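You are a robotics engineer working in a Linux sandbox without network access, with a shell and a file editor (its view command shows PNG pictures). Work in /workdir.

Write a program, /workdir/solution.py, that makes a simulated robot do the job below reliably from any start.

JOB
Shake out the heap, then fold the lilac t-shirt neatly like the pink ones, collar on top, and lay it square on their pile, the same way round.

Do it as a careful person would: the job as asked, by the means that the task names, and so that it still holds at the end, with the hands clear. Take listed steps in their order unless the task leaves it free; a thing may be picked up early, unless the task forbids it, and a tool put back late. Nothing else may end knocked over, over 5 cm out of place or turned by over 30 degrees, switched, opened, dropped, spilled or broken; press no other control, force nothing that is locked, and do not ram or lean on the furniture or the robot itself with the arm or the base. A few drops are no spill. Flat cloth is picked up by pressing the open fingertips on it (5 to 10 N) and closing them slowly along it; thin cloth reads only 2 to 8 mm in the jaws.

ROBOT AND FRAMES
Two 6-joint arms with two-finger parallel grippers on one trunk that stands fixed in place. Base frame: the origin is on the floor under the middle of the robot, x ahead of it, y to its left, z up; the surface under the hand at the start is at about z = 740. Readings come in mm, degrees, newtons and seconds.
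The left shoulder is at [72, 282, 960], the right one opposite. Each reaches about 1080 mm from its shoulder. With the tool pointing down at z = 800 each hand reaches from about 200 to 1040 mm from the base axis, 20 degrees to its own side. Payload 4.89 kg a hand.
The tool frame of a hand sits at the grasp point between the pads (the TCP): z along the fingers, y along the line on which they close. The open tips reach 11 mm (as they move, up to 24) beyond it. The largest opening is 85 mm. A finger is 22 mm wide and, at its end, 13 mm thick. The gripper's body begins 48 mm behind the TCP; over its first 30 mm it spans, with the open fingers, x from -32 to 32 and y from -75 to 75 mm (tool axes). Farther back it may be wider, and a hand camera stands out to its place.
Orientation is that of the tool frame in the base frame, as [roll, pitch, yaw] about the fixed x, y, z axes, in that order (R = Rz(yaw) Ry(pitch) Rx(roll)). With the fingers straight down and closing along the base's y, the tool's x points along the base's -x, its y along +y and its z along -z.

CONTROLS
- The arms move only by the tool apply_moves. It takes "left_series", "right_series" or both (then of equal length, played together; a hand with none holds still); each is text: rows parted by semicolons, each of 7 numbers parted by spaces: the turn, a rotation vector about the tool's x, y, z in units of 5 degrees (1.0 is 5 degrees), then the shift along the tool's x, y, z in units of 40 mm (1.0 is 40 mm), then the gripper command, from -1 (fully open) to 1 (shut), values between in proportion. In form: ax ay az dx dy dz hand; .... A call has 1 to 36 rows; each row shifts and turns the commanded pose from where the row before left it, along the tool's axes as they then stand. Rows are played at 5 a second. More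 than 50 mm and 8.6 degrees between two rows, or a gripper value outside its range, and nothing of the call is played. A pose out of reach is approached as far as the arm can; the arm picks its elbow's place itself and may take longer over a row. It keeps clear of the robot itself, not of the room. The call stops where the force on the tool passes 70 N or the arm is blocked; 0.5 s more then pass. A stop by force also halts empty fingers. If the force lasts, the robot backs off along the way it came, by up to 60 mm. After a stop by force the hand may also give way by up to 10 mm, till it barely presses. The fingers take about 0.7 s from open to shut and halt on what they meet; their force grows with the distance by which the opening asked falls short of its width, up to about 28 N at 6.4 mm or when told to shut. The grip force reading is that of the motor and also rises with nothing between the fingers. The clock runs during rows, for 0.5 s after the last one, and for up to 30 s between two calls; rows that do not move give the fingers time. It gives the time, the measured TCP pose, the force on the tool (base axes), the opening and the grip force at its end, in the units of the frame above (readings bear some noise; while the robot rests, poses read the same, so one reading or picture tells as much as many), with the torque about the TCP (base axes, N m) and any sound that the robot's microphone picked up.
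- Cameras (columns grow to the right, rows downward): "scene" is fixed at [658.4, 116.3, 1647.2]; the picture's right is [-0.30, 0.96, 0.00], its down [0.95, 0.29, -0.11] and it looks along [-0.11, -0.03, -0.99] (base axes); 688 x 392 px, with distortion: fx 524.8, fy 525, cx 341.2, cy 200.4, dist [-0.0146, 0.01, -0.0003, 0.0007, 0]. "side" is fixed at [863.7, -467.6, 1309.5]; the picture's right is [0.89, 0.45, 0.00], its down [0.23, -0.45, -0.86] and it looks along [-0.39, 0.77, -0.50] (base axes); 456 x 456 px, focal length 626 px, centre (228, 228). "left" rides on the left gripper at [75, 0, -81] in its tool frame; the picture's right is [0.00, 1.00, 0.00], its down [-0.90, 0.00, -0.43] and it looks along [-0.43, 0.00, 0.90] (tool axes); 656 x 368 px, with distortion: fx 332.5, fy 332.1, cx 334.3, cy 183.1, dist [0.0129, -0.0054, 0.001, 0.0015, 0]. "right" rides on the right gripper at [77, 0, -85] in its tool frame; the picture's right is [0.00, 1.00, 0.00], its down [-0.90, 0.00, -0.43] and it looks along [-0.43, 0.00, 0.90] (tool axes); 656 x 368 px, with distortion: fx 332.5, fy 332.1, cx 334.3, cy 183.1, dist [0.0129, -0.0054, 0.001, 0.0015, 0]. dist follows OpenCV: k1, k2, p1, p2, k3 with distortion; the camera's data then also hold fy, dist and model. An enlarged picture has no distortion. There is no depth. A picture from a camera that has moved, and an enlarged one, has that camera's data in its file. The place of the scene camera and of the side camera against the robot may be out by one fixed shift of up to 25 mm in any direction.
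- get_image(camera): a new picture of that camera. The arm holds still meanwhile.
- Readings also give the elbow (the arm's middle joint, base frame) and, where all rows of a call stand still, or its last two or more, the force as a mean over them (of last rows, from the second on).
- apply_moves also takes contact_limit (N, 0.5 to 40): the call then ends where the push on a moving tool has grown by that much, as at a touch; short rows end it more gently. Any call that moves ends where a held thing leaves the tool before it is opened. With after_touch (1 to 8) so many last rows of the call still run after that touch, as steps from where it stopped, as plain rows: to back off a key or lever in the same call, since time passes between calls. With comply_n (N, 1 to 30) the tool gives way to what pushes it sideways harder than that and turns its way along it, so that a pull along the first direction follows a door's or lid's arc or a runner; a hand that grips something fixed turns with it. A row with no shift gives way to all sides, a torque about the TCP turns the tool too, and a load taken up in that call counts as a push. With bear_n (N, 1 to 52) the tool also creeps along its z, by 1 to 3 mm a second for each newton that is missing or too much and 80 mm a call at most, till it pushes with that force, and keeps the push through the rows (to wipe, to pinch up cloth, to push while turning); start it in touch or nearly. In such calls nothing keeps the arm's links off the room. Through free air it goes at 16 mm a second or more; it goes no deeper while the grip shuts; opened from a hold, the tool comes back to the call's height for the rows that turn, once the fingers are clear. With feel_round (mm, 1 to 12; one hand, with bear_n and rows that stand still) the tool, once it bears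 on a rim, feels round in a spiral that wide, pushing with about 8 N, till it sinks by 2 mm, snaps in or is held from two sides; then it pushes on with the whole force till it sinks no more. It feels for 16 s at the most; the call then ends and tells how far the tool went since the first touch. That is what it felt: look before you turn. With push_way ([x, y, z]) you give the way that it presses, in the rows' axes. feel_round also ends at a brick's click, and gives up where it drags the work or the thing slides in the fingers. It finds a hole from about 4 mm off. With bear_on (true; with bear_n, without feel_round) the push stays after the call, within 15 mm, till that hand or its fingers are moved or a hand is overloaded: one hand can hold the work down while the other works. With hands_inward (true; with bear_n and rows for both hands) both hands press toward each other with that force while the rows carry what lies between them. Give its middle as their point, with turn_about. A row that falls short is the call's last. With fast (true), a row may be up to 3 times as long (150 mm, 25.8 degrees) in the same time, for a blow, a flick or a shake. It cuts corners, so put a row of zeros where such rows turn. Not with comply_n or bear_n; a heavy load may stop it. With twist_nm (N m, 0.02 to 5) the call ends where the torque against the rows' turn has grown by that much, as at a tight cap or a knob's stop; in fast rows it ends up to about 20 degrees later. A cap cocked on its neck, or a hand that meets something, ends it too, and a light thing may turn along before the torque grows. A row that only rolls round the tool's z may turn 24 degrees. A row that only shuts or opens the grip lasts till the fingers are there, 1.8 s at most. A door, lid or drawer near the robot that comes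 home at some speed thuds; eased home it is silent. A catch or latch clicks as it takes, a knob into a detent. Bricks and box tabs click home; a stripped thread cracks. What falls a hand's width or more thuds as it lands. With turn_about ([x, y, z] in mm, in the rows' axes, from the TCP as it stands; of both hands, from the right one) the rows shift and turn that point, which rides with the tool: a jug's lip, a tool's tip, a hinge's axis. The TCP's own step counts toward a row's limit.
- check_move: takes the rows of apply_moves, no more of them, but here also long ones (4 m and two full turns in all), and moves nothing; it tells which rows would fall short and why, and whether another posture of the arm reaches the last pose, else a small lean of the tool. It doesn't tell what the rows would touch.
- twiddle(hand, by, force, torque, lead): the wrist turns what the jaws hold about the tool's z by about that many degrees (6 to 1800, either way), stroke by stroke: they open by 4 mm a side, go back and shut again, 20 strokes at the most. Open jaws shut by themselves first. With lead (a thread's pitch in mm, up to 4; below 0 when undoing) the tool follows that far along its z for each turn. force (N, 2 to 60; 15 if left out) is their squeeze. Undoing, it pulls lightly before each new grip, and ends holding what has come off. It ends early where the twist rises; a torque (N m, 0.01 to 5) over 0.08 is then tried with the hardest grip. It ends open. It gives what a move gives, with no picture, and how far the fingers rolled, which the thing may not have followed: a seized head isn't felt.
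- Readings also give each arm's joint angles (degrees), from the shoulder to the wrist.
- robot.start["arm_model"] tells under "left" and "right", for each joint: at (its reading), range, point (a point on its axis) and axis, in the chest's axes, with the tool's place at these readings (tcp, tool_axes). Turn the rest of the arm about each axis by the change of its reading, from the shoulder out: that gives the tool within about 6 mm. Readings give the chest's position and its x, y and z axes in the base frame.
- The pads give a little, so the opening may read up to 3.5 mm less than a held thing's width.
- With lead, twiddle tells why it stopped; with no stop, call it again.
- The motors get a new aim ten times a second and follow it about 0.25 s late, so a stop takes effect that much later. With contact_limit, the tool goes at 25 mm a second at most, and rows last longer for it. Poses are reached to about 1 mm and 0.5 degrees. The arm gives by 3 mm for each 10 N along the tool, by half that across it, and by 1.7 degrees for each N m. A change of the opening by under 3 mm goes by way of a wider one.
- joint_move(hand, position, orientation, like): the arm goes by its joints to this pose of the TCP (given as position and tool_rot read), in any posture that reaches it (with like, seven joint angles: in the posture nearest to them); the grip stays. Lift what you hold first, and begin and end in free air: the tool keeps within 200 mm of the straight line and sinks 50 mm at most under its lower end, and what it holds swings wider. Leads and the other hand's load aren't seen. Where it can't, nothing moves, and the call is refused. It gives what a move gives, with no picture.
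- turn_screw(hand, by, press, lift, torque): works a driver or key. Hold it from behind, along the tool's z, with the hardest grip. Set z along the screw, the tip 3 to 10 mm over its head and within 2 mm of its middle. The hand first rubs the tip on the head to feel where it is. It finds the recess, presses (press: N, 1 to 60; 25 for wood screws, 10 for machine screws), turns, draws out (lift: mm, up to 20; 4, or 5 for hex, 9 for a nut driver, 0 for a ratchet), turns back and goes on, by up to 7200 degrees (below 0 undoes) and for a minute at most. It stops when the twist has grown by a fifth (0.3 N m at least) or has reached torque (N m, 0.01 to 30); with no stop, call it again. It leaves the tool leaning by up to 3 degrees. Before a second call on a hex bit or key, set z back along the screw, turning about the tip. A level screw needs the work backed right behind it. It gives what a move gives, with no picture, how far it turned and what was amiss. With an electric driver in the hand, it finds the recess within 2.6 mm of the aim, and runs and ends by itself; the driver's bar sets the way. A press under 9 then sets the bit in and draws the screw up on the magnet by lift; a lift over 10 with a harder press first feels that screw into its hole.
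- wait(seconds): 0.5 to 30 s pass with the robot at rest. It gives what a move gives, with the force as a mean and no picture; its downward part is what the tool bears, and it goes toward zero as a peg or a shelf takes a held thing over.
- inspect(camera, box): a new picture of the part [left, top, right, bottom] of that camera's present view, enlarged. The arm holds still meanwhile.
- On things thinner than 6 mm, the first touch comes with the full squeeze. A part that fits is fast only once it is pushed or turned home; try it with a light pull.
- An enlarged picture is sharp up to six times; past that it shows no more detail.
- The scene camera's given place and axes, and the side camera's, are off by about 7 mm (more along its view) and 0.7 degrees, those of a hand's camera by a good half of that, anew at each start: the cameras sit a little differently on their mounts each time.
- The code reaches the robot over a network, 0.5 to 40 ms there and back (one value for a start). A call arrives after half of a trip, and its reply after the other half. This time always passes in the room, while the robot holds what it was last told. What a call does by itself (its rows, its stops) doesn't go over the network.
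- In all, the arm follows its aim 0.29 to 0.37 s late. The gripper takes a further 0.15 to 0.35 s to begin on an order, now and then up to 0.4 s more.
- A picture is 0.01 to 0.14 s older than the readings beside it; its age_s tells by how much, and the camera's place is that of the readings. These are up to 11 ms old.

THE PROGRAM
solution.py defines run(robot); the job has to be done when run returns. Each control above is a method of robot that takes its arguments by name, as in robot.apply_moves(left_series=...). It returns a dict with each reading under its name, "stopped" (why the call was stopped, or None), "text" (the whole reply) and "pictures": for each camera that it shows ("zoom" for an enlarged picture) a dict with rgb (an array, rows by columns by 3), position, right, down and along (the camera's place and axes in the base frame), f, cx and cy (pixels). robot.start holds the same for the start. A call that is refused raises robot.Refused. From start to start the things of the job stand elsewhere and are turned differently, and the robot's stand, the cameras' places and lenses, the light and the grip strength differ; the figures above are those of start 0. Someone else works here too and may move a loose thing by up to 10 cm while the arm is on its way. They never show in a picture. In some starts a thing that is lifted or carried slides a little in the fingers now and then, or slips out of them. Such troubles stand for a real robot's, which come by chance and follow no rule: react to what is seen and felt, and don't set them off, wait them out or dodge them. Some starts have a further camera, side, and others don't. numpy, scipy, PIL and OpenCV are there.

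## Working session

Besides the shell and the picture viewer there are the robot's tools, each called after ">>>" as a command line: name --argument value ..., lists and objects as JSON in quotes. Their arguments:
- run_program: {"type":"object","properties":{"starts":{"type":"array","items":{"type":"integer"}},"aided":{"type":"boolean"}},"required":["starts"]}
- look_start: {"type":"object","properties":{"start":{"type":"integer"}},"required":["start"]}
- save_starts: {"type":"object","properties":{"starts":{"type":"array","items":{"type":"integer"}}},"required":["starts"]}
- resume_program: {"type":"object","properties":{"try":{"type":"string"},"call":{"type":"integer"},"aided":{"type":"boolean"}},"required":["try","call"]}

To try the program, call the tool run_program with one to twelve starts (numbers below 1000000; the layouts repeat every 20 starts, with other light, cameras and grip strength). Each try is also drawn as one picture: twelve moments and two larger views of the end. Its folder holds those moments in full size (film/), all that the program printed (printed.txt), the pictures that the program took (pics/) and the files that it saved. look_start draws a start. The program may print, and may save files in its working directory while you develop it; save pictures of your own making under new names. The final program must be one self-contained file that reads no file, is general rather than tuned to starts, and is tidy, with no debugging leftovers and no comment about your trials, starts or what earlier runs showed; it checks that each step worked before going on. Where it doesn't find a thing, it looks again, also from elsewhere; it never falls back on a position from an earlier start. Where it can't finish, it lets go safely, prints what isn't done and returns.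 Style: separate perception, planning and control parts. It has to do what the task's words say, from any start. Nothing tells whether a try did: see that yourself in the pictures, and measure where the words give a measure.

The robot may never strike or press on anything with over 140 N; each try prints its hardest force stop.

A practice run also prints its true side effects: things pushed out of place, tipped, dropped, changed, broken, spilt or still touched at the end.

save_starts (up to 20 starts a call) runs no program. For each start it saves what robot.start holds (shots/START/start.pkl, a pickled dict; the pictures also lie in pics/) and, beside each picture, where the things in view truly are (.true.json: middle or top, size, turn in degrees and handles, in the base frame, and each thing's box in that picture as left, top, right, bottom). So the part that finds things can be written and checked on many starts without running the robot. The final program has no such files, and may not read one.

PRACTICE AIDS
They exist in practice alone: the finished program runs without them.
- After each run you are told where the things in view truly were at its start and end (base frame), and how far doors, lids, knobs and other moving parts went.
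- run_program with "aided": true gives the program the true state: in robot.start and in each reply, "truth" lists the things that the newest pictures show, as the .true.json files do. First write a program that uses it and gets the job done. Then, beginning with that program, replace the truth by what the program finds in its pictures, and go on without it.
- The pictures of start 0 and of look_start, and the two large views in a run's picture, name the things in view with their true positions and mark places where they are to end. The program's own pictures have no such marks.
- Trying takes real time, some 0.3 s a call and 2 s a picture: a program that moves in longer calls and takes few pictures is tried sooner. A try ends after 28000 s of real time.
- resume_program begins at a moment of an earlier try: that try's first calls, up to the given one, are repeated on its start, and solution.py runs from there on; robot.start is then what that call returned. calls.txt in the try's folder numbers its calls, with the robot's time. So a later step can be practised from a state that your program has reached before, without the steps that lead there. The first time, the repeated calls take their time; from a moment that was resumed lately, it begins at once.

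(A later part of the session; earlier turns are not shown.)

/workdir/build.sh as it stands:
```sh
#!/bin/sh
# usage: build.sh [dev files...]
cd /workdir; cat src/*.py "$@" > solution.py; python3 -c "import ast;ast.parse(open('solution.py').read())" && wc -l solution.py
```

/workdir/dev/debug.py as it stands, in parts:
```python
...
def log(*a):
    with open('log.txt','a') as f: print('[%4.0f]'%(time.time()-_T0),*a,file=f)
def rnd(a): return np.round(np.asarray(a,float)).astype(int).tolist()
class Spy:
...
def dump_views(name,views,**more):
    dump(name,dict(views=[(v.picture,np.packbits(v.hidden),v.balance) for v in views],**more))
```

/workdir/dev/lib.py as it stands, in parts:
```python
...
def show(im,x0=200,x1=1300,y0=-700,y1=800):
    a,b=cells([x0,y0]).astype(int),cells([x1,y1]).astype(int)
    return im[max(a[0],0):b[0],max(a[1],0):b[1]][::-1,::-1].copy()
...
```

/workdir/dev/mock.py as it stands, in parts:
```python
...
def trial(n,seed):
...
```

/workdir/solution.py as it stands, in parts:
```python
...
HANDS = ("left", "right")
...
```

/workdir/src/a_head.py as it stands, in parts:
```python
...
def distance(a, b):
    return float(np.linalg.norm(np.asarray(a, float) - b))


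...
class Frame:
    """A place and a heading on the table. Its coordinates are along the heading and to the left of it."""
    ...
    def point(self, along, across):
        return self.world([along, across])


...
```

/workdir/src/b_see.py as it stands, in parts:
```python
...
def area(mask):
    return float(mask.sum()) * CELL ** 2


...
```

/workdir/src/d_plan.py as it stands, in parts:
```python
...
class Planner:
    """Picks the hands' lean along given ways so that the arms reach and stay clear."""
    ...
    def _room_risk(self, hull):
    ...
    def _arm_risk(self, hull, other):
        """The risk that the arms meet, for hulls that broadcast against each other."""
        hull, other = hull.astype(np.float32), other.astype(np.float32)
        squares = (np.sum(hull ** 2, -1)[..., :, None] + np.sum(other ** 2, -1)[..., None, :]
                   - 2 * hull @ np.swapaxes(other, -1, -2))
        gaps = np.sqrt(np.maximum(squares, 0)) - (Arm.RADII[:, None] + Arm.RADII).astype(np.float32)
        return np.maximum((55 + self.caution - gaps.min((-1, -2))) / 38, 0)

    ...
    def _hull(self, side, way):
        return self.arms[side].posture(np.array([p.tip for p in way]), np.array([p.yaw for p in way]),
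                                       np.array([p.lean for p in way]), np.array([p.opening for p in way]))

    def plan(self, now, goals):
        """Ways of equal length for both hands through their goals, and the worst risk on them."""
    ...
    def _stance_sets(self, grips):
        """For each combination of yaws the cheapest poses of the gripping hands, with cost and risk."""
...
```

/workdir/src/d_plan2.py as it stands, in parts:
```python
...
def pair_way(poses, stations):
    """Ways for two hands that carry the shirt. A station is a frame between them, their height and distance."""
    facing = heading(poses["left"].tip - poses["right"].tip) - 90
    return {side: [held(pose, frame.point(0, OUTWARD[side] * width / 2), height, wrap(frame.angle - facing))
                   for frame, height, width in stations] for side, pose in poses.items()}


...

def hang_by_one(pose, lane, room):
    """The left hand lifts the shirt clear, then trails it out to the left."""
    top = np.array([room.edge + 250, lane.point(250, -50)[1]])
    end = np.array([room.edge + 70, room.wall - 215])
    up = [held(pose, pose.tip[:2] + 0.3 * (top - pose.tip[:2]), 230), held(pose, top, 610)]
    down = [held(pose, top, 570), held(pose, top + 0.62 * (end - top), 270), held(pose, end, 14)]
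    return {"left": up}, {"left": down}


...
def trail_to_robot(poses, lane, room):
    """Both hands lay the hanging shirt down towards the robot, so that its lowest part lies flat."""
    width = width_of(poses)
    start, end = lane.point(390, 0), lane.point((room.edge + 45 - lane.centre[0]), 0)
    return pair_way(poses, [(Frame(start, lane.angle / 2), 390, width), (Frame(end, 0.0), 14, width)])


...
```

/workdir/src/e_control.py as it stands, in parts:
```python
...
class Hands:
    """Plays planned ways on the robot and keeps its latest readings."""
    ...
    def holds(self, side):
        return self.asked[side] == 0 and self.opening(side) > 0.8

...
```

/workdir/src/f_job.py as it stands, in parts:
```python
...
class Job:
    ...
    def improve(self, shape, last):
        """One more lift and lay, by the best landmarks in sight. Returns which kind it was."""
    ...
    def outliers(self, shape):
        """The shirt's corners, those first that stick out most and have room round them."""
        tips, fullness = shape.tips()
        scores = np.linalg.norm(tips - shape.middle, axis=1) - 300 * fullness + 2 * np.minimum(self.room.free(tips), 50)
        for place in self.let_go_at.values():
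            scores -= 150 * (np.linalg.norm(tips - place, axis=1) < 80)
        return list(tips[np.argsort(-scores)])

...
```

```bash
cd /workdir; cat src/f_job.py; cat dev/debug.py dev/mock.py dev/mockall.sh dev/lib.py dev/rooms.py
```

```text
# --------------------------------------------------------------------------
# The job
# --------------------------------------------------------------------------

def folded_pattern(sides):
    """The rim of the shirt with these sides folded in."""
    corner = NECK + (SHOULDER - NECK) * (FOLD_LINE - NECK[1]) / (SHOULDER[1] - NECK[1])
    flat = [NAPE, NECK, SHOULDER, CUFF_TOP, CUFF_LOW, ARMPIT, HEM, HEM_MIDDLE]
    folded = [NAPE, NECK, corner, np.array([HEM[0], FOLD_LINE]), HEM_MIDDLE]
    left, right = (Pattern.along(folded if side in sides else flat, [side]) for side in SIDES)
    return left + right


BUNDLE = Pattern.along([np.array(p) for p in ((5.0, 0.0), (5.0, FOLD_LINE), (BUNDLE_LENGTH, FOLD_LINE), (BUNDLE_LENGTH, 0.0))])


class Job:
    MAX_ROUNDS = 16

    def __init__(self, robot):
        self.room = Room()
        self.planner = Planner(robot.start, self.room)
        self.hands = Hands(robot, self.planner)
        self.lane = None
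        self.let_go_at = {}
        self.hangs = 0

    # Looking

    def look_from(self, **poses):
        now = self.hands.poses()
        self.hands.move({side: [replace(now[side], tip=at(now[side].tip, max(now[side].tip[2] - TABLE_Z, 150)), freedom="any"),
                                replace(pose, opening=FULL_OPENING)] for side, pose in poses.items()}, step=120)
        return [self.hands.look(side) for side in poses]

    def survey(self):
        room = self.room
        views = self.look_from(left=Pose(at((470, 300), 440), 0.0, np.array([-20.0, 0])),
                               right=Pose(at((540, -20), 390), 0.0, np.array([-30.0, 0])))
        room.edge = find_edge(views)
        room.wall = find_wall(views, room.edge)
        views += self.look_from(left=Pose(at((room.edge + 150, room.wall - 270), 460), 0.0),
                                right=Pose(at((room.edge + 150, -230), 410), 0.0, np.array([-5.0, 0])))
        room.basket = find_basket(views, room)
        room.pile = find_pile(views[3:]) or find_pile(views)
        self.lane = choose_lane(room)

    def overview(self, height=6.0):
        middle = self.lane.point(200, 0)[1]
        views = self.look_from(**{side: Pose(at((self.room.edge + 80, middle + 130 * OUTWARD[side]), 490), 0.0,
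                                             np.array([-3.0, 0])) for side in HANDS})
        return Silhouette(views, height)

    # Taking hold

    def rest_pose(self, side):
        y = self.room.wall - 260 if side == "left" else -420
        return Pose(at((self.room.edge + 20, y), 440), 20 * OUTWARD[side], opening=FULL_OPENING)

    def take(self, choices, afterwards):
        """Pinches the cloth at the best of the choices and returns the hands' poses."""
        idle = {side: self.rest_pose(side) for side in HANDS}
        poses, grips = self.planner.choose_grips(choices, idle, afterwards)
        self.hands.move({side: [poses[side].raised(150, freedom="any"), poses[side].raised(60)] if side in poses
                         else [idle[side]] * 2 for side in HANDS}, step=110)
        slides = {side: self.slide(pose, grips[side]) for side, pose in poses.items()}
        self.hands.pinch(poses, max(grip.force for grip in grips.values()), slides)
        return {side: self.hands.pose(side) for side in poses}, grips

    @staticmethod
    def slide(pose, grip):
        """The hand follows half of the closing inwards, so that the inner finger does not drag the cloth."""
        line = direction(pose.yaw + 90)
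        return line * (line @ direction(grip.closing)) * 0.4 * grip.opening

    def tip_grip(self, shape, tip, depth=15.0):
        inward = shape.inward(tip)
        xy = tip + depth * inward
        return Grip(xy, heading(inward), 90.0, self.room.surface(xy))

    def put_down(self, sides):
        self.let_go_at = {side: self.hands.pose(side).tip[:2] for side in sides}
        self.hands.release(sides)

    # Spreading the shirt

    def hang_by_one(self, shape, tips):
        """Shakes the shirt out by the first of the tips that the left hand can get at."""
        def ways(pose):
            return [eased(part, self.planner.arms) for part in hang_by_one(pose, self.lane, self.room)]
        for tip in tips:
            try:
                poses, _ = self.take([{"left": self.tip_grip(shape, tip)}], lambda poses: joined(*ways(poses["left"])))
            except Unreachable:
                continue
            up, down = ways(poses["left"])
            self.hands.carry(up, 100)
            if self.hangs == 0:
                self.hands.shake(["left"], [0, 0, -90])
            self.hands.carry(down, 70)
            self.put_down(["left"])
            self.hangs += 1
            return
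        raise Unreachable("the shirt lies out of the left hand's reach")

    def hang_by_two(self, shape, tips):
        grips = [self.tip_grip(shape, tip) for tip in tips]
        arms = self.planner.arms

        def way(poses):
            up = eased(hang_by_two(poses, self.lane), arms)
            return joined(up, eased(trail_to_robot({side: up[side][-1] for side in HANDS}, self.lane, self.room), arms))
        poses, _ = self.take([dict(zip(HANDS, order)) for order in (grips, grips[::-1])], way)
        self.hands.carry(eased(hang_by_two(poses, self.lane), arms), 100)
        self.hands.stretch(530)
        self.hands.shake(HANDS, [0, 0, -70])
        self.hands.carry(eased(trail_to_robot(self.hands.poses(), self.lane, self.room), arms), 70)
        self.put_down(HANDS)
        self.hangs = 0

    def hem_grips(self, shape, frame):
        """Grips on the left and the right hem corner, as seen from the collar."""
        grips = []
        for side in SIDES:
            corner = frame.local(shape.extreme(mirrored([1, 1], side) @ frame.axes(), frame.world(mirrored(HEM, side)), 45))
            xy = frame.world(corner + mirrored(HEM_GRIP - HEM, side))
            grips.append(Grip(xy, frame.angle - 90 * side, 45.0, self.room.surface(xy)))
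        return grips

    def lay_by_hem(self, grips):
        width = min(distance(grips[0].xy, grips[1].xy), 2 * HEM_GRIP[1]) - 20
        width = max(width, 285)
        poses, _ = self.take([dict(zip(HANDS, grips))], lambda poses: joined(*lay_by_hem(poses, self.lane, width)))
        up, down = lay_by_hem(poses, self.lane, width)
        self.hands.carry(up, 100)
        self.hands.shake(HANDS, [0, 0, -50])
        self.hands.carry(down, 60)
        self.put_down(HANDS)

    def lay_crosswise(self, grips):
        width = 285.0

        def way(poses):
            return eased(lay_crosswise(poses, self.lane, self.room, width), self.planner.arms)
        poses, _ = self.take([dict(zip(HANDS, grips))], way)
        self.hands.carry(way(poses), 80)
        self.put_down(HANDS)

    def spread(self):
        """Works on the shirt till it lies flat on its face in the lane; returns its frame."""
        last = None
        for _ in range(self.MAX_ROUNDS):
            try:
                shape = self.overview()
                if last == "hem" and area(shape.flower) < 1500:
                    frame = shape.fit_near(WHOLE, self.lane)
                    if self.lies_flat(shape, frame):
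                        return shape, frame
                last = self.improve(shape, last)
            except Trouble as trouble:
                print(f"Trying again: {trouble}.")
                self.let_go()
                last = None
        raise Trouble("the shirt could not be spread flat")

    def lies_flat(self, shape, frame):
        return shape.match(WHOLE, frame, 14) > 0.75 and all(shape.match(SLEEVES[side], frame, 25) > 0.7 for side in SIDES)

    def improve(self, shape, last):
        """One more lift and lay, by the best landmarks in sight. Returns which kind it was."""
        if last == "crosswise":
            across = unit(self.let_go_at["left"] - self.let_go_at["right"])
            onward = -left_of(across)
            grips = []
            for side in ("right", "left"):
                corner = shape.extreme(onward + OUTWARD[side] * across, self.let_go_at[side], 50)
                grips.append(Grip(corner - 16 * onward - 14 * OUTWARD[side] * across, heading(-OUTWARD[side] * across), 45.0))
            self.lay_by_hem(grips)
            return "hem"
        if last == "one":
            top = self.let_go_at["left"]
            tail = shape.rim[np.linalg.norm(shape.rim - top, axis=1).argmax()]
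            if self.hangs > 1 and distance(top, tail) > 420:
                self.hang_by_two(shape, [shape.extreme(top - shape.middle, top, 50), tail])
                return "two"
            self.hang_by_one(shape, [tail, *self.outliers(shape)])
            return "one"
        frame, sureness = find_hem(shape)
        if last == "hem":
            frame = shape.fit_near(HEM_END, self.lane)
            sureness = shape.match(HEM_END, frame, 20)
        if sureness > 0.76:
            grips = self.hem_grips(shape, frame)
            if area(shape.flower) > 3500 and 110 < frame.local(places(shape.flower).mean(0))[0] < 230:
                self.lay_crosswise(grips)
                return "crosswise"
            self.lay_by_hem(grips)
            return "hem"
        frame, side, sureness = find_sleeve(shape)
        if sureness > 0.7:
            cuff = shape.extreme(mirrored([-0.2, 1], side) @ frame.axes(), frame.world(mirrored(CUFF_TOP, side)), 25)
            local = frame.local(shape.rim)
            beyond = -side * local[:, 1] - 3 * np.maximum(local[:, 0] - 220, 0)
            if beyond.max() > 110:
                self.hang_by_two(shape, [cuff, shape.rim[beyond.argmax()]])
                return "two"
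            self.hangs = 1
            self.hang_by_one(shape, [cuff, *self.outliers(shape)])
            return "one"
        self.hangs = 0 if last is None else 1
        self.hang_by_one(shape, self.outliers(shape))
        return "one"

    def outliers(self, shape):
        """The shirt's corners, those first that stick out most and have room round them."""
        tips, fullness = shape.tips()
        scores = np.linalg.norm(tips - shape.middle, axis=1) - 300 * fullness + 2 * np.minimum(self.room.free(tips), 50)
        for place in self.let_go_at.values():
            scores -= 150 * (np.linalg.norm(tips - place, axis=1) < 80)
        return list(tips[np.argsort(-scores)])

    # Folding

    def fold(self, moves, landing):
        """Each move is a grip and the place to which the cloth that it holds is turned over."""
        def way(poses):
            ways = {}
            for side, pose in poses.items():
                grip, end = min(moves, key=lambda move: distance(move[0].xy, pose.tip[:2]))
                ways[side] = fold_arc(pose, grip.xy, end, landing)
            return ways
        grips = [grip for grip, _ in moves]
        poses, _ = self.take([dict(zip(HANDS, order)) for order in (grips, grips[::-1])], way)
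        ways = way(poses)
        self.hands.carry(ways, 40)
        self.put_down(HANDS)
        now = self.hands.poses()
        onward = {side: np.r_[unit((ways[side][-1].tip - ways[side][0].tip)[:2]), 0] for side in HANDS}
        self.hands.move({side: [replace(now[side], tip=now[side].tip + 45 * onward[side], freedom="any")] for side in HANDS}, 30)

    def fold_side(self, shape, frame, side, landing):
        moves = []
        for along, opening in ((150, 40), (HEM_GRIP[0] - 6, 34)):
            line = np.c_[np.full(120, along), side * np.arange(100.0, 340, 2)]
            edge = abs(line[np.argmax(sample(shape.gap, frame.world(line)) > 0), 1])
            grip = Grip(frame.point(along, side * (edge + 6 - opening / 2)), frame.angle - 90 * side, 30.0, opening=opening)
            moves.append((grip, frame.point(along, side * (2 * FOLD_LINE - (edge + 6 - opening)))))
        self.fold(moves, landing)

    def fold_in_half(self, shape, frame):
        moves = []
        for side in SIDES:
            line = np.c_[np.arange(380.0, 540, 2), np.full(80, 72 * side)]
            edge = line[np.argmax(sample(shape.gap, frame.world(line)) > 0), 0]
            grip = Grip(frame.point(edge - 17, 72 * side), frame.angle + 180, 30.0, 4.0, 46.0, 8.0)
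            moves.append((grip, frame.point(2 * BUNDLE_LENGTH + 10 - (edge - 40), 72 * side)))
        self.fold(moves, 26)

    def place(self, shape, frame):
        line = np.c_[np.arange(150.0, 330, 2), np.zeros(90)]
        edge = line[np.argmax(sample(shape.gap, frame.world(line)) > 0), 0]
        grip = Grip(frame.point(edge - 18, 0), frame.angle + 180, 0.0, 14.0, 60.0, 10.0, 12.0)
        bite = 35.0
        poses, _ = self.take([{"right": grip}], lambda poses: joined(*lay_on_pile(poses["right"], frame, self.room.pile, bite)))
        up, down = lay_on_pile(poses["right"], frame, self.room.pile, bite)
        self.hands.carry(up, 60)
        self.hands.carry(down, 40)
        self.put_down(["right"])
        now = self.hands.pose("right")
        back = -np.r_[direction(self.room.pile.angle), 0]
        self.hands.move({"right": [replace(now, tip=now.tip + 60 * back + 25 * UP, freedom="any")]}, 30)

    def let_go(self):
        """Lowers whatever the hands hold onto the table and opens them."""
        sides = [side for side in HANDS if self.hands.holds(side)]
        now = self.hands.poses()
        try:
            if any(now[side].tip[2] > TABLE_Z + 90 for side in sides):
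                spots = {side: self.lane.point(200, 150 * OUTWARD[side] * (len(sides) - 1)) for side in sides}
                self.hands.move({side: [held(now[side], spots[side], max(now[side].tip[2] - TABLE_Z - 100, 150)),
                                        held(now[side], spots[side], 70)] if side in sides
                                 else [now[side].raised(30, freedom="any"), self.rest_pose(side)] for side in HANDS})
        except Trouble:
            pass
        self.hands.release(HANDS)
        self.let_go_at = {}

    def run(self):
        self.survey()
        shape, frame = self.spread()
        self.fold_side(shape, frame, 1, 14)
        shape = self.overview()
        frame = shape.fit_near(folded_pattern([1]), frame)
        self.fold_side(shape, frame, -1, 18)
        shape = self.overview(10)
        frame = shape.fit_near(folded_pattern(SIDES), frame)
        self.fold_in_half(shape, frame)
        shape = self.overview(18)
        frame = shape.fit_near(BUNDLE, frame)
        self.place(shape, frame)
        self.overview(50)


def run(robot):
    Job(robot).run()

# ---- development only ----
import time, pickle, traceback
_T0=time.time(); _N=[0]
def log(*a):
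    with open('log.txt','a') as f: print('[%4.0f]'%(time.time()-_T0),*a,file=f)
def rnd(a): return np.round(np.asarray(a,float)).astype(int).tolist()
class Spy:
    def __init__(s,r): s.r=r; s.truth=None; s.start=r.start; s.Refused=r.Refused; s.n=0; s.clock=r.start['clock']
    def __getattr__(s,name):
        fn=getattr(s.r,name)
        def call(**kw):
            t=time.time()
            try: L=fn(**kw)
            except s.r.Refused as e: log('REFUSED',name,e); raise
            s.n+=1
            if name=='apply_moves':
                k=[v for a,v in kw.items() if a.endswith('series')][0].count(';')+1
                extra=[l for l in L['text'].split('\n') if not l.startswith(('clock','left_','right_','chest','left joints','right joints'))]
                log('#%d t=%.1f (+%.1f, %.0fs) %d rows'%(s.n,L['clock'],L['clock']-s.clock,time.time()-t,k),{a:v for a,v in kw.items() if not a.endswith('series')} or '',
                    *['| %s %s f%s o%.1f g%.0f'%(h[0].upper(),rnd(L[h+'_position']),rnd(L[h+'_ft_force']),L[h+'_opening'],L[h+'_grasp_force']) for h in HANDS if h+'_series' in kw],*extra)
                s.clock=L['clock']
            if L.get('truth'): s.truth=L['truth']
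            return L
        return call
def dump(name,obj):
    _N[0]+=1
    with open('%02d_%s.pkl'%(_N[0],name),'wb') as f: pickle.dump(obj,f)
    log('dump %02d_%s'%(_N[0],name))
def dump_views(name,views,**more):
    dump(name,dict(views=[(v.picture,np.packbits(v.hidden),v.balance) for v in views],**more))
exec(open('dev/lib.py').read()); exec(open('dev/rooms.py').read())
import time,traceback,copy
class Fake:
    class Refused(Exception): pass
    def __init__(s,n):
        s.start=pickle.load(open(f'shots/{n}/start.pkl','rb')); s.r={k:v for k,v in s.start.items() if k!='pictures'}; s.t=0
        s.arms={h:Arm(h,s.start) for h in HANDS}; s.yaw={h:0. for h in HANDS}
    def check_move(s,**k): return {'text':'every row is in reach'}
    def apply_moves(s,left_series=None,right_series=None,fast=False,**k):
        r=dict(s.r)
        for h,ser in (('left',left_series),('right',right_series)):
            if not ser: continue
            p=np.array(r[h+'_position'],float); R=Rotation.from_euler('xyz',r[h+'_tool_rot'],degrees=True)
            rows=[np.array(x.split(),float) for x in ser.split(';')]; assert len(rows)<=36
            for v in rows:
                m=3 if fast else 1
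                assert np.linalg.norm(v[:3])*5<=8.6*m and np.linalg.norm(v[3:6])*40<=50*m,(v,fast)
                p=p+R.apply(v[3:6]*40); R=R*Rotation.from_rotvec(np.radians(v[:3]*5))
                s.yaw[h]+=wrap(yaw_and_lean(R)[0]-s.yaw[h])
            if 'bear_n' in k: p=p+R.apply([0,0,5])
            r[h+'_position']=p; r[h+'_tool_rot']=R.as_euler('xyz',degrees=True); r[h+'_opening']=max((1-v[6])*42.5,2.5)
            j=list(r[h+'_joint angles']); j[6]=OUTWARD[h]*(s.yaw[h]-s.arms[h].bearing(p)); r[h+'_joint angles']=j
        s.t+=0.5+0.2*len(rows)+(2 if 'bear_n' in k else 0)+(1 if len(rows)==1 else 0); r['stopped']=None; s.r=r; return r
class FV:
    def __init__(s,poly,flower=None):
        s.im=np.zeros(MAP_X.shape+(3,),np.float32)+[180,150,105]; s.im=s.im.astype(np.float32)
        cv2.fillPoly(s.im,[np.array([px(p) for p in poly])],(150,125,190))
        if flower is not None: cv2.circle(s.im,px(flower),24,(220,220,215),-1)
    def from_above(s,h): return s.im,np.ones(MAP_X.shape,bool)
def full(half): half=np.array(half,float); return np.vstack([half,half[::-1]*[1,-1]])
FLAT=[NAPE,NECK,SHOULDER,CUFF_TOP,CUFF_LOW,ARMPIT,HEM]; FOLD=[NAPE,NECK,(19,104),(465,104)]
def trial(n,seed):
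    rng=np.random.default_rng(seed); rb=Fake(n); J=Job(rb); room=true_room(n); J.room.__dict__.update(room.__dict__); J.lane=choose_lane(room)
    J.survey=lambda:None; J.hands.look=lambda side:None
    st={'last':None,'two':0,'up':rng.random()<0.5}; logs=[]; worst={}
    def wrapm(name):
        f=getattr(J,name)
        def g(*a,**k):
            st['cur']=name
            try: out=f(*a,**k)
            except Trouble as e:
                fr=traceback.extract_tb(e.__traceback__); logs.append(f'FAIL {name}: '+' < '.join(x.line[:48] for x in fr[1:3])); st['fail']=1; out=None
                J.hands.asked={h:45. for h in HANDS}
                if name in('hang_by_one','hang_by_two','lay_by_hem','lay_crosswise'): raise SystemError
            st['last']=name; st[name]=st.get(name,0)+1; return out
        setattr(J,name,g)
    for m in ('hang_by_one','hang_by_two','lay_by_hem','lay_crosswise','fold_side','fold_in_half','place'): wrapm(m)
    ov=J.overview
    def overview(h=6):
        try: ov(h)
        except AttributeError: pass
        L=J.lane; last=st['last']; g=J.let_go_at; fl=None
        jit=Frame(L.centre+rng.uniform(-8,8,2),L.angle+rng.uniform(-2,2)) if 'jit' not in st else st['jit']
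        if last is None: poly=[np.array([room.edge+230,room.wall-490])+direction(a)*rng.uniform(80,135) for a in range(0,360,30)]
        elif last=='hang_by_one':
            top=np.array([room.edge+250,L.point(250,-50)[1]]); F=Frame(g['left'],heading(top-g['left'])); D=distance(top,g['left'])
            poly=F.world([(-15,-12),(-15,12),(D-120,110),(D,rng.uniform(-80,80)),(D-100,-110)])
        elif last=='hang_by_two' and st['hang_by_two']==1:
            P=np.array([(420,350),(475,365),(515,315),(560,275),(613,260),(678,177),(745,51),(652,-2),(626,22),(500,-115),(430,-135),(445,100)],float)-[430,110]
            poly=P*[1,rng.choice([-1,1])]+(g['left']+g['right'])/2
        elif last=='hang_by_two':
            F=Frame((g['left']+g['right'])/2-[117,0],L.angle*rng.uniform(0,1)); poly=F.world(full([(110,240),(190,208),ARMPIT,HEM])); fl=F.point(170,0) if st['up'] and rng.random()<0.5 else None
        elif last=='lay_crosswise':
            F=Frame((g['left']+g['right'])/2+[0,450],-90); poly=F.world(full([(200,174),HEM])); st['up']=False
        elif last=='lay_by_hem':
            poly=jit.world(full(FLAT)); fl=jit.point(170,0) if st['up'] else None
            if not st['up']: st['jit']=jit
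        elif last=='fold_side': poly=jit.world(np.vstack([FOLD,np.array(FLAT if st['fold_side']==1 else FOLD,float)[::-1]*[1,-1]]))
        else: poly=jit.world(full([(5,104),(238,104)]))
        return Silhouette([FV(poly,fl)])
    J.overview=overview
    t=time.time()
    try: J.run()
    except SystemError: pass
    except Trouble as e: logs.append('TROUBLE '+str(e)+traceback.format_exc()[-400:])
    print(n,'e%d lane %d,%d,%.0f'%(room.edge,J.lane.centre[0]-room.edge,J.lane.centre[1],J.lane.angle),'t=%.0f cpu %.0f'%(rb.t,time.time()-t),'X' if 'lay_crosswise' in st else '',*logs,flush=True)
if __name__=='__main__':
    for n in map(int,sys.argv[2:]): trial(n,n+100*int(sys.argv[1]))
cd /workdir; export OMP_NUM_THREADS=1 OPENBLAS_NUM_THREADS=1
python3 dev/mock.py ${1:-0} 0 1 2 3 4 5 6 7 8 9 > tmp/o1 2>&1 & python3 dev/mock.py ${1:-0} 10 11 12 13 14 15 16 17 18 19 > tmp/o2 2>&1; wait; cat tmp/o1 tmp/o2 | cut -c1-330
import glob,pickle,sys,os
for _f in sorted(glob.glob('/workdir/src/*.py')): exec(compile(open(_f).read(),_f,'exec'))
sys.path.insert(0,'/workdir/dev')
from mont import mont
def loadv(f):
    d=pickle.load(open(f,'rb'))
    if 'views' in d:
        d['views']=[View(p,np.unpackbits(h)[:p['rgb'].shape[0]*p['rgb'].shape[1]].reshape(p['rgb'].shape[:2])>0,b) for p,h,b in d['views']]
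    return d
def mosaic(views,h=0):
    acc=np.zeros(MAP_X.shape+(3,),np.float32); n=np.zeros(MAP_X.shape,bool)
    for v in views:
        c,s=v.from_above(h); m=s&~n; acc[m]=c[m]; n|=s
    return np.clip(acc[...,::-1],0,255).astype(np.uint8).copy()
def px(xy,k=1): 
    c=cells(xy); return tuple(int(round(v*k)) for v in (c[1],c[0]))
def drawbox(im,b,col):
    if b is None: return
    P=[b.point(a*b.length/2,c*b.width/2) for a,c in((1,1),(1,-1),(-1,-1),(-1,1))]
    cv2.polylines(im,[np.array([px(p) for p in P])],True,col,1); cv2.line(im,px(b.centre),px(b.point(100,0)),col,1)
def outline(im,m,col):
    cs,_=cv2.findContours(m.astype(np.uint8),cv2.RETR_LIST,cv2.CHAIN_APPROX_NONE); cv2.drawContours(im,cs,-1,col,1)
def show(im,x0=200,x1=1300,y0=-700,y1=800):
    a,b=cells([x0,y0]).astype(int),cells([x1,y1]).astype(int)
    return im[max(a[0],0):b[0],max(a[1],0):b[1]][::-1,::-1].copy()
def loadpng(f,balance=None):
    import json
    j=json.load(open(f[:-4]+'.json')); p={k:(np.array(v,float) if isinstance(v,list) else v) for k,v in j.items()}
    p['rgb']=cv2.imread(f)[...,::-1].copy()
    dark=cv2.dilate((p['rgb'].max(-1)<40).astype(np.uint8),np.ones((9,9),np.uint8))>0
    v=View(p,dark&False); v.balance=colour_balance(v) if balance is None else balance
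    return v
def fine(view,x0,x1,y0,y1,h=5,res=0.7,grid=50):
    xs=np.arange(x1,x0,-res); ys=np.arange(y1,y0,-res); X,Y=np.meshgrid(xs,ys,indexing='ij')
    u,v=project(view.picture,np.dstack([X,Y,np.full(X.shape,TABLE_Z+h)]))
    im=cv2.remap(view.picture['rgb'],u.astype(np.float32),v.astype(np.float32),cv2.INTER_CUBIC)[...,::-1].copy()
    if grid:
        for gx in range(int(np.ceil(x0/grid))*grid,int(x1),grid):
            for gy in range(int(np.ceil(y0/grid))*grid,int(y1),grid):
                cv2.circle(im,(int((y1-gy)/res),int((x1-gx)/res)),1,(0,255,0),-1)
            cv2.putText(im,str(gx),(0,int((x1-gx)/res)),0,0.35,(0,255,0),1)
        for gy in range(int(np.ceil(y0/grid))*grid,int(y1),grid): cv2.putText(im,str(gy),(int((y1-gy)/res),10),0,0.35,(0,255,0),1)
    return im
def drawpat(im,pat,fr,col):
    if fr is None: return
    for p in fr.world(pat.points): cv2.circle(im,px(p),1,col,-1)
import json
def true_room(s):
    things={}
    for f in glob.glob(f'/workdir/shots/{s}/pics/*.true.json'):
        for t in json.load(open(f))['things']: things[(t['name'],t.get('centre',[0,0,0])[2]>760)]=t
    p=things[('folded pink t-shirt',True)]; b=things.get(('white laundry basket',True)); h=[t for k,t in things.items() if 'lilac' in k[0]][0]
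    edge=round((h['centre'][0]-232)/50)*50; wall=h['centre'][1]+490
    f=f'/workdir/runs/006_start{s}/01_room.pkl'; r=None
    if os.path.exists(f) and os.path.getsize(f): r=pickle.load(open(f,'rb')); edge,wall=r[:2]
    basket=Box(np.array(b['centre'][:2]),b['yaw'],300,230,100) if b else (Box(**r[3]) if r else Box(np.array([edge+400,wall-170.]),0,300,230,100))
    return Room(edge,wall,Box(np.array(p['centre'][:2]),p['yaw']+90,250,225,41),basket)
```

View /workdir/start0/pics/000_scene.png

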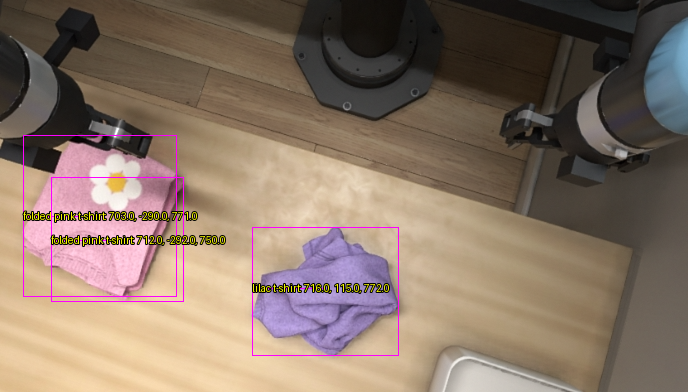

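```bash
cd /workdir; python3 - <<'E'
import re
p='src/d_plan2.py'; s=open(p).read()
s=s.replace("top = np.array([room.edge + 250, lane.point(250, -50)[1]])","top = np.array([room.edge + 290, room.wall - 690])")
s=s.replace("def hang_by_one(pose, lane, room):","def hang_by_one(pose, room):")
open(p,'w').write(s)
p='src/f_job.py'; s=open(p).read()
s=s.replace("hang_by_one(pose, self.lane, self.room)","hang_by_one(pose, self.room)")
s=s.replace("if self.hangs > 1 and distance(top, tail) > 420:","if self.hangs > 1 and distance(top, tail) > 380:")
open(p,'w').write(s)
p='dev/mock.py'; s=open(p).read()
s=s.replace("top=np.array([room.edge+250,L.point(250,-50)[1]])","top=np.array([room.edge+290,room.wall-690])")
s=s.replace("logs.append('TROUBLE '+str(e)+traceback.format_exc()[-400:])","logs.append('TROUBLE '+str(e))")
open(p,'w').write(s)
E
sh dev/mockall.sh 0
```

```text
0 e501 lane -20,125,-15 t=149 cpu 9 
1 e399 lane 40,202,-15 t=150 cpu 10 
2 e397 lane -10,89,-8 t=190 cpu 16 X
3 e350 lane 40,180,-18 t=70 cpu 8  FAIL lay_by_hem: poses, _ = self.take([dict(zip(HANDS, grips))],  < poses, grips = self.planner.choose_grips(choices
4 e450 lane 0,168,-18 t=148 cpu 10 
5 e400 lane 20,67,-8 t=152 cpu 11 
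6 e450 lane 0,90,-5 t=150 cpu 10 
7 e451 lane 0,151,-5 t=148 cpu 8 
8 e500 lane -20,94,-2 t=161 cpu 10 X
9 e350 lane 20,190,-12 t=150 cpu 11 
10 e497 lane -20,88,-5 t=148 cpu 9 
11 e293 lane 30,207,-12 t=73 cpu 6  FAIL lay_crosswise: poses, _ = self.take([dict(zip(HANDS, grips))],  < poses, grips = self.planner.choose_grips(choices
12 e400 lane -20,84,-10 t=183 cpu 12 X
13 e396 lane 30,112,-10 t=152 cpu 11 
14 e352 lane 40,162,-5 t=147 cpu 10 
15 e500 lane -20,96,-8 t=148 cpu 11 
16 e447 lane -10,168,-15 t=151 cpu 9 
17 e399 lane 10,137,-18 t=152 cpu 10 
18 e400 lane 40,155,-10 t=166 cpu 11 X
19 e450 lane 0,185,-12 t=165 cpu 13 X
```

```bash
cd /workdir; cat > tmp/t1.py <<'E'
import sys
sys.argv=['x']
__name__='m'
exec(open('dev/mock.py').read())
oc=Planner.choose_grips
def cg(self,choices,idle,afterwards):
    try: return oc(self,choices,idle,afterwards)
    except Unreachable:
        print('room',self.room)
        for g in choices: print({k:(np.round(v.xy),round(v.closing)) for k,v in g.items()})
        sets=sorted((e for g in choices for e in self._stance_sets(g)),key=lambda e:e[0])
        for cost,risk,poses,grips in sets[:6]:
            ways,later=self.plan({**idle,**poses},afterwards(poses))
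            print('cost %.1f risk %.2f later %.2f'%(cost,risk,later),{k:(round(p.yaw),np.round(p.lean)) for k,p in poses.items()})
            fine=ways
            P={s:self._hull(s,ways[s]) for s in HANDS}
            print('   arm',np.round(self._arm_risk(P['left'][1],P['right'][1]),1))
            for s in HANDS: print('   ',s,'strain',np.round(P[s][0],1),'room',np.round(self._room_risk(P[s][1]),1))
        raise
Planner.choose_grips=cg
trial(3,3); trial(11,11)
E
python3 tmp/t1.py 2>&1 | cut -c1-260
```

```text
room Room(edge=350, wall=621.0, pile=Box(centre=array([ 557., -250.]), angle=6.0, length=250, width=225, height=41), basket=Box(centre=array([840., 473.]), angle=-170.0, length=300, width=230, height=100))
{'left': (array([730., 325.]), -92), 'right': (array([718.,   7.]), 88)}
cost 84.0 risk 2.08 later 0.58 {'left': (-47, array([-27.,  29.])), 'right': (-2, array([0., 0.]))}
   arm [0.  0.5 0.  0.  0.  0.  0.  0.  0.  0.  0.  0.  0.  0.  0. ]
    left strain [0.  0.7 0.  0.  0.  0.  0.  0.  0.  0.  0.  0.  0.  0.  0. ] room [2.1 0.8 0.  0.  0.  0.  0.  0.  0.  0.  0.  0.  0.  0.  0. ]
    right strain [0. 0. 0. 0. 0. 0. 0. 0. 0. 0. 0. 0. 0. 0. 0.] room [0. 0. 0. 0. 0. 0. 0. 0. 0. 0. 0. 0. 0. 0. 0.]
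cost 84.1 risk 2.08 later 0.58 {'left': (-47, array([-27.,  29.])), 'right': (13, array([0., 0.]))}
   arm [0.  0.6 0.  0.  0.  0.  0.  0.  0.  0.  0.  0.  0.  0.  0. ]
    left strain [0.  0.7 0.  0.  0.  0.  0.  0.  0.  0.  0.  0.  0.  0.  0. ] room [2.1 0.8 0.  0.  0.  0.  0.  0.  0.  0.  0.  0.  0.  0.  0. ]
    right strain [0. 0. 0. 0. 0. 0. 0. 0. 0. 0. 0. 0. 0. 0. 0.] room [0. 0. 0. 0. 0. 0. 0. 0. 0. 0. 0. 0. 0. 0. 0.]
cost 84.2 risk 2.08 later 0.58 {'left': (-47, array([-27.,  29.])), 'right': (-17, array([0., 0.]))}
   arm [0.  0.7 0.  0.  0.  0.  0.  0.  0.  0.  0.  0.  0.  0.  0. ]
    left strain [0.  0.7 0.  0.  0.  0.  0.  0.  0.  0.  0.  0.  0.  0.  0. ] room [2.1 0.8 0.  0.  0.  0.  0.  0.  0.  0.  0.  0.  0.  0.  0. ]
    right strain [0. 0. 0. 0. 0. 0. 0. 0. 0. 0. 0. 0. 0. 0. 0.] room [0. 0. 0. 0. 0. 0. 0. 0. 0. 0. 0. 0. 0. 0. 0.]
cost 84.4 risk 2.08 later 0.58 {'left': (-47, array([-27.,  29.])), 'right': (28, array([0., 0.]))}
   arm [0.  0.7 0.  0.  0.  0.  0.  0.  0.  0.  0.  0.  0.  0.  0. ]
    left strain [0.  0.7 0.  0.  0.  0.  0.  0.  0.  0.  0.  0.  0.  0.  0. ] room [2.1 0.8 0.  0.  0.  0.  0.  0.  0.  0.  0.  0.  0.  0.  0. ]
    right strain [0.  0.5 0.  0.  0.  0.  0.  0.  0.  0.  0.  0.  0.  0.  0. ] room [0. 0. 0. 0. 0. 0. 0. 0. 0. 0. 0. 0. 0. 0. 0.]
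cost 84.5 risk 2.09 later 0.62 {'left': (43, array([29., 27.])), 'right': (-2, array([0., 0.]))}
   arm [0.  0.2 0.  0.  0.  0.  0.  0.  0.  0.  0.  0.  0.  0.  0. ]
    left strain [0.  0.6 0.  0.  0.  0.  0.  0.  0.  0.  0.  0.  0.  0.  0. ] room [2.1 0.9 0.  0.  0.  0.  0.  0.  0.  0.  0.  0.  0.  0.  0. ]
    right strain [0. 0. 0. 0. 0. 0. 0. 0. 0. 0. 0. 0. 0. 0. 0.] room [0. 0. 0. 0. 0. 0. 0. 0. 0. 0. 0. 0. 0. 0. 0.]
cost 84.6 risk 2.09 later 0.62 {'left': (43, array([29., 27.])), 'right': (13, array([0., 0.]))}
   arm [0.  0.2 0.  0.  0.  0.  0.  0.  0.  0.  0.  0.  0.  0.  0. ]
    left strain [0.  0.6 0.  0.  0.  0.  0.  0.  0.  0.  0.  0.  0.  0.  0. ] room [2.1 0.9 0.  0.  0.  0.  0.  0.  0.  0.  0.  0.  0.  0.  0. ]
    right strain [0. 0. 0. 0. 0. 0. 0. 0. 0. 0. 0. 0. 0. 0. 0.] room [0. 0. 0. 0. 0. 0. 0. 0. 0. 0. 0. 0. 0. 0. 0.]
3 e350 lane 40,180,-18 t=70 cpu 6  FAIL lay_by_hem: poses, _ = self.take([dict(zip(HANDS, grips))],  < poses, grips = self.planner.choose_grips(choices
room Room(edge=np.float64(293.0), wall=np.float64(693.0), pile=Box(centre=array([ 496., -193.]), angle=25.0, length=250, width=225, height=41), basket=Box(centre=array([738., 486.]), angle=-166.0, length=300, width=230, height=100))
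{'left': (array([677., 335.]), -94), 'right': (array([655.,  17.]), 86)}
cost 64.3 risk 1.77 later 0.54 {'left': (-49, array([-26.,  30.])), 'right': (-4, array([0., 0.]))}
   arm [0.  0.  0.  0.  0.  0.  0.  0.1 0.  0.  0. ]
    left strain [0. 0. 0. 0. 0. 0. 0. 0. 0. 0. 0.] room [1.8 0.7 0.  0.  0.  0.  0.  0.  0.  0.  0. ]
    right strain [0. 0. 0. 0. 0. 0. 0. 0. 0. 0. 0.] room [0. 0. 0. 0. 0. 0. 0. 0. 0. 0. 0.]
cost 64.4 risk 1.77 later 0.54 {'left': (-49, array([-26.,  30.])), 'right': (11, array([0., 0.]))}
   arm [0.  0.  0.  0.  0.  0.  0.  0.1 0.  0.  0. ]
    left strain [0. 0. 0. 0. 0. 0. 0. 0. 0. 0. 0.] room [1.8 0.7 0.  0.  0.  0.  0.  0.  0.  0.  0. ]
    right strain [0. 0. 0. 0. 0. 0. 0. 0. 0. 0. 0.] room [0. 0. 0. 0. 0. 0. 0. 0. 0. 0. 0.]
cost 64.5 risk 1.77 later 0.54 {'left': (-49, array([-26.,  30.])), 'right': (-19, array([0., 0.]))}
   arm [0.  0.  0.  0.  0.  0.  0.  0.1 0.  0.  0. ]
    left strain [0. 0. 0. 0. 0. 0. 0. 0. 0. 0. 0.] room [1.8 0.7 0.  0.  0.  0.  0.  0.  0.  0.  0. ]
    right strain [0. 0. 0. 0. 0. 0. 0. 0. 0. 0. 0.] room [0. 0. 0. 0. 0. 0. 0. 0. 0. 0. 0.]
cost 64.7 risk 1.77 later 0.54 {'left': (-49, array([-26.,  30.])), 'right': (26, array([0., 0.]))}
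   arm [0.  0.  0.  0.  0.  0.  0.  0.1 0.  0.  0. ]
    left strain [0. 0. 0. 0. 0. 0. 0. 0. 0. 0. 0.] room [1.8 0.7 0.  0.  0.  0.  0.  0.  0.  0.  0. ]
    right strain [0. 0. 0. 0. 0. 0. 0. 0. 0. 0. 0.] room [0. 0. 0. 0. 0. 0. 0. 0. 0. 0. 0.]
cost 65.0 risk 1.77 later 0.54 {'left': (-49, array([-26.,  30.])), 'right': (-34, array([0., 0.]))}
   arm [0.  0.  0.  0.  0.  0.  0.  0.1 0.  0.  0. ]
    left strain [0. 0. 0. 0. 0. 0. 0. 0. 0. 0. 0.] room [1.8 0.7 0.  0.  0.  0.  0.  0.  0.  0.  0. ]
    right strain [0. 0. 0. 0. 0. 0. 0. 0. 0. 0. 0.] room [0. 0. 0. 0. 0. 0. 0. 0. 0. 0. 0.]
cost 65.3 risk 1.77 later 0.54 {'left': (-49, array([-26.,  30.])), 'right': (41, array([0., 0.]))}
   arm [0.  0.  0.  0.  0.  0.  0.  0.1 0.  0.  0. ]
    left strain [0. 0. 0. 0. 0. 0. 0. 0. 0. 0. 0.] room [1.8 0.7 0.  0.  0.  0.  0.  0.  0.  0.  0. ]
    right strain [0. 0. 0. 0. 0. 0. 0. 0. 0. 0. 0.] room [0. 0. 0. 0. 0. 0. 0. 0. 0. 0. 0.]
11 e293 lane 30,207,-12 t=73 cpu 6  FAIL lay_crosswise: poses, _ = self.take([dict(zip(HANDS, grips))],  < poses, grips = self.planner.choose_grips(choices
```

```bash
cd /workdir; python3 - <<'E'
p='src/d_plan2.py'; s=open(p).read()
s=s.replace("""    start, end = lane.point(390, 0), lane.point((room.edge + 45 - lane.centre[0]), 0)
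    return pair_way(poses, [(Frame(start, lane.angle / 2), 390, width), (Frame(end, 0.0), 14, width)])""",
"""    start, end = lane.point(390, -20), lane.point(room.edge + 45 - lane.centre[0], -20)
    return pair_way(poses, [(Frame(start, lane.angle), 390, width), (Frame(end, lane.angle / 2), 14, width)])""")
open(p,'w').write(s)
p='src/f_job.py'; s=open(p).read()
s=s.replace("""                last = self.improve(shape, last)
""","""                try:
                    last = self.improve(shape, last)
                except Unreachable:
                    if any(self.hands.holds(side) for side in HANDS):
                        raise
                    self.hangs = 1
                    self.hang_by_one(shape, self.outliers(shape))
                    last = "one"
""")
open(p,'w').write(s)
E
cat > dev/wrap.py <<'E'

def _traced(cls,name,show=None):
    f=getattr(cls,name)
    def g(self,*a,**k):
        log('>>',name,*([show(*a,**k)] if show else []))
        try: return f(self,*a,**k)
        except Trouble as e:
            log('!!',name,type(e).__name__,e); raise
    setattr(cls,name,g)
for _m in ('survey','hang_by_one','hang_by_two','lay_by_hem','lay_crosswise','fold_side','fold_in_half','place','let_go','improve'):
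    if hasattr(Job,_m): _traced(Job,_m)
_views=[]; _J=[]
_look=Hands.look
def look(self,side,*a,**k):
    v=_look(self,side,*a,**k); _views.append(v); return v
Hands.look=look
_ov=Job.overview
def overview(self,*a,**k):
    try:
        s=_ov(self,*a,**k); log('area %.0f flower %.0f cut %s'%(s.area,area(s.flower),s.cut_off)); return s
    finally:
        dump_views('ov',_views[-2:],room=self.room.__dict__ | {k:(v.__dict__ if v is not None else None) for k,v in self.room.__dict__.items() if k in('pile','basket')},lane=self.lane.__dict__,let_go=self.let_go_at); _views.clear()
Job.overview=overview
_pinch=Hands.pinch
def pinch(self,poses,*a,**k):
    log('PINCH',{s:(rnd(p.tip),round(p.yaw),rnd(p.lean),round(p.opening)) for s,p in poses.items()}); return _pinch(self,poses,*a,**k)
Hands.pinch=pinch
def snap(rb):
    for cam in ('side',) if 'side' in rb.start['pictures'] else ('scene',):
        rb.get_image(camera=cam)
    log('snap',rb.n)
_carry=Hands.carry
def carry(self,*a,**k):
    try: return _carry(self,*a,**k)
    finally: snap(self.robot)
Hands.carry=carry
Job.MAX_ROUNDS=9
def run(robot):
    rb=Spy(robot)
    try:
        J=Job(rb); J.run(); log('DONE'); print('done t=%.0f'%rb.clock)
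    except Exception as e:
        log('END',traceback.format_exc()); print('ended t=%.0f'%rb.clock,type(e).__name__,e)
E
./build.sh dev/debug.py dev/wrap.py; sh dev/mockall.sh 0 | grep -i -e fail -e troub; for s in 0 1 2 3 4 5 6 7 8 9 10 11 12 13 14 15 16 17 18 19; do ls shots/$s/pics | grep -c side.png | tr '\n' ' '; done
```

```text
1392 solution.py
3 e350 lane 40,180,-18 t=72 cpu 6  FAIL lay_by_hem: poses, _ = self.take([dict(zip(HANDS, grips))],  < poses, grips = self.planner.choose_grips(choices
1 1 1 1 1 1 1 1 1 1 1 1 1 1 1 1 1 1 1 1 
```

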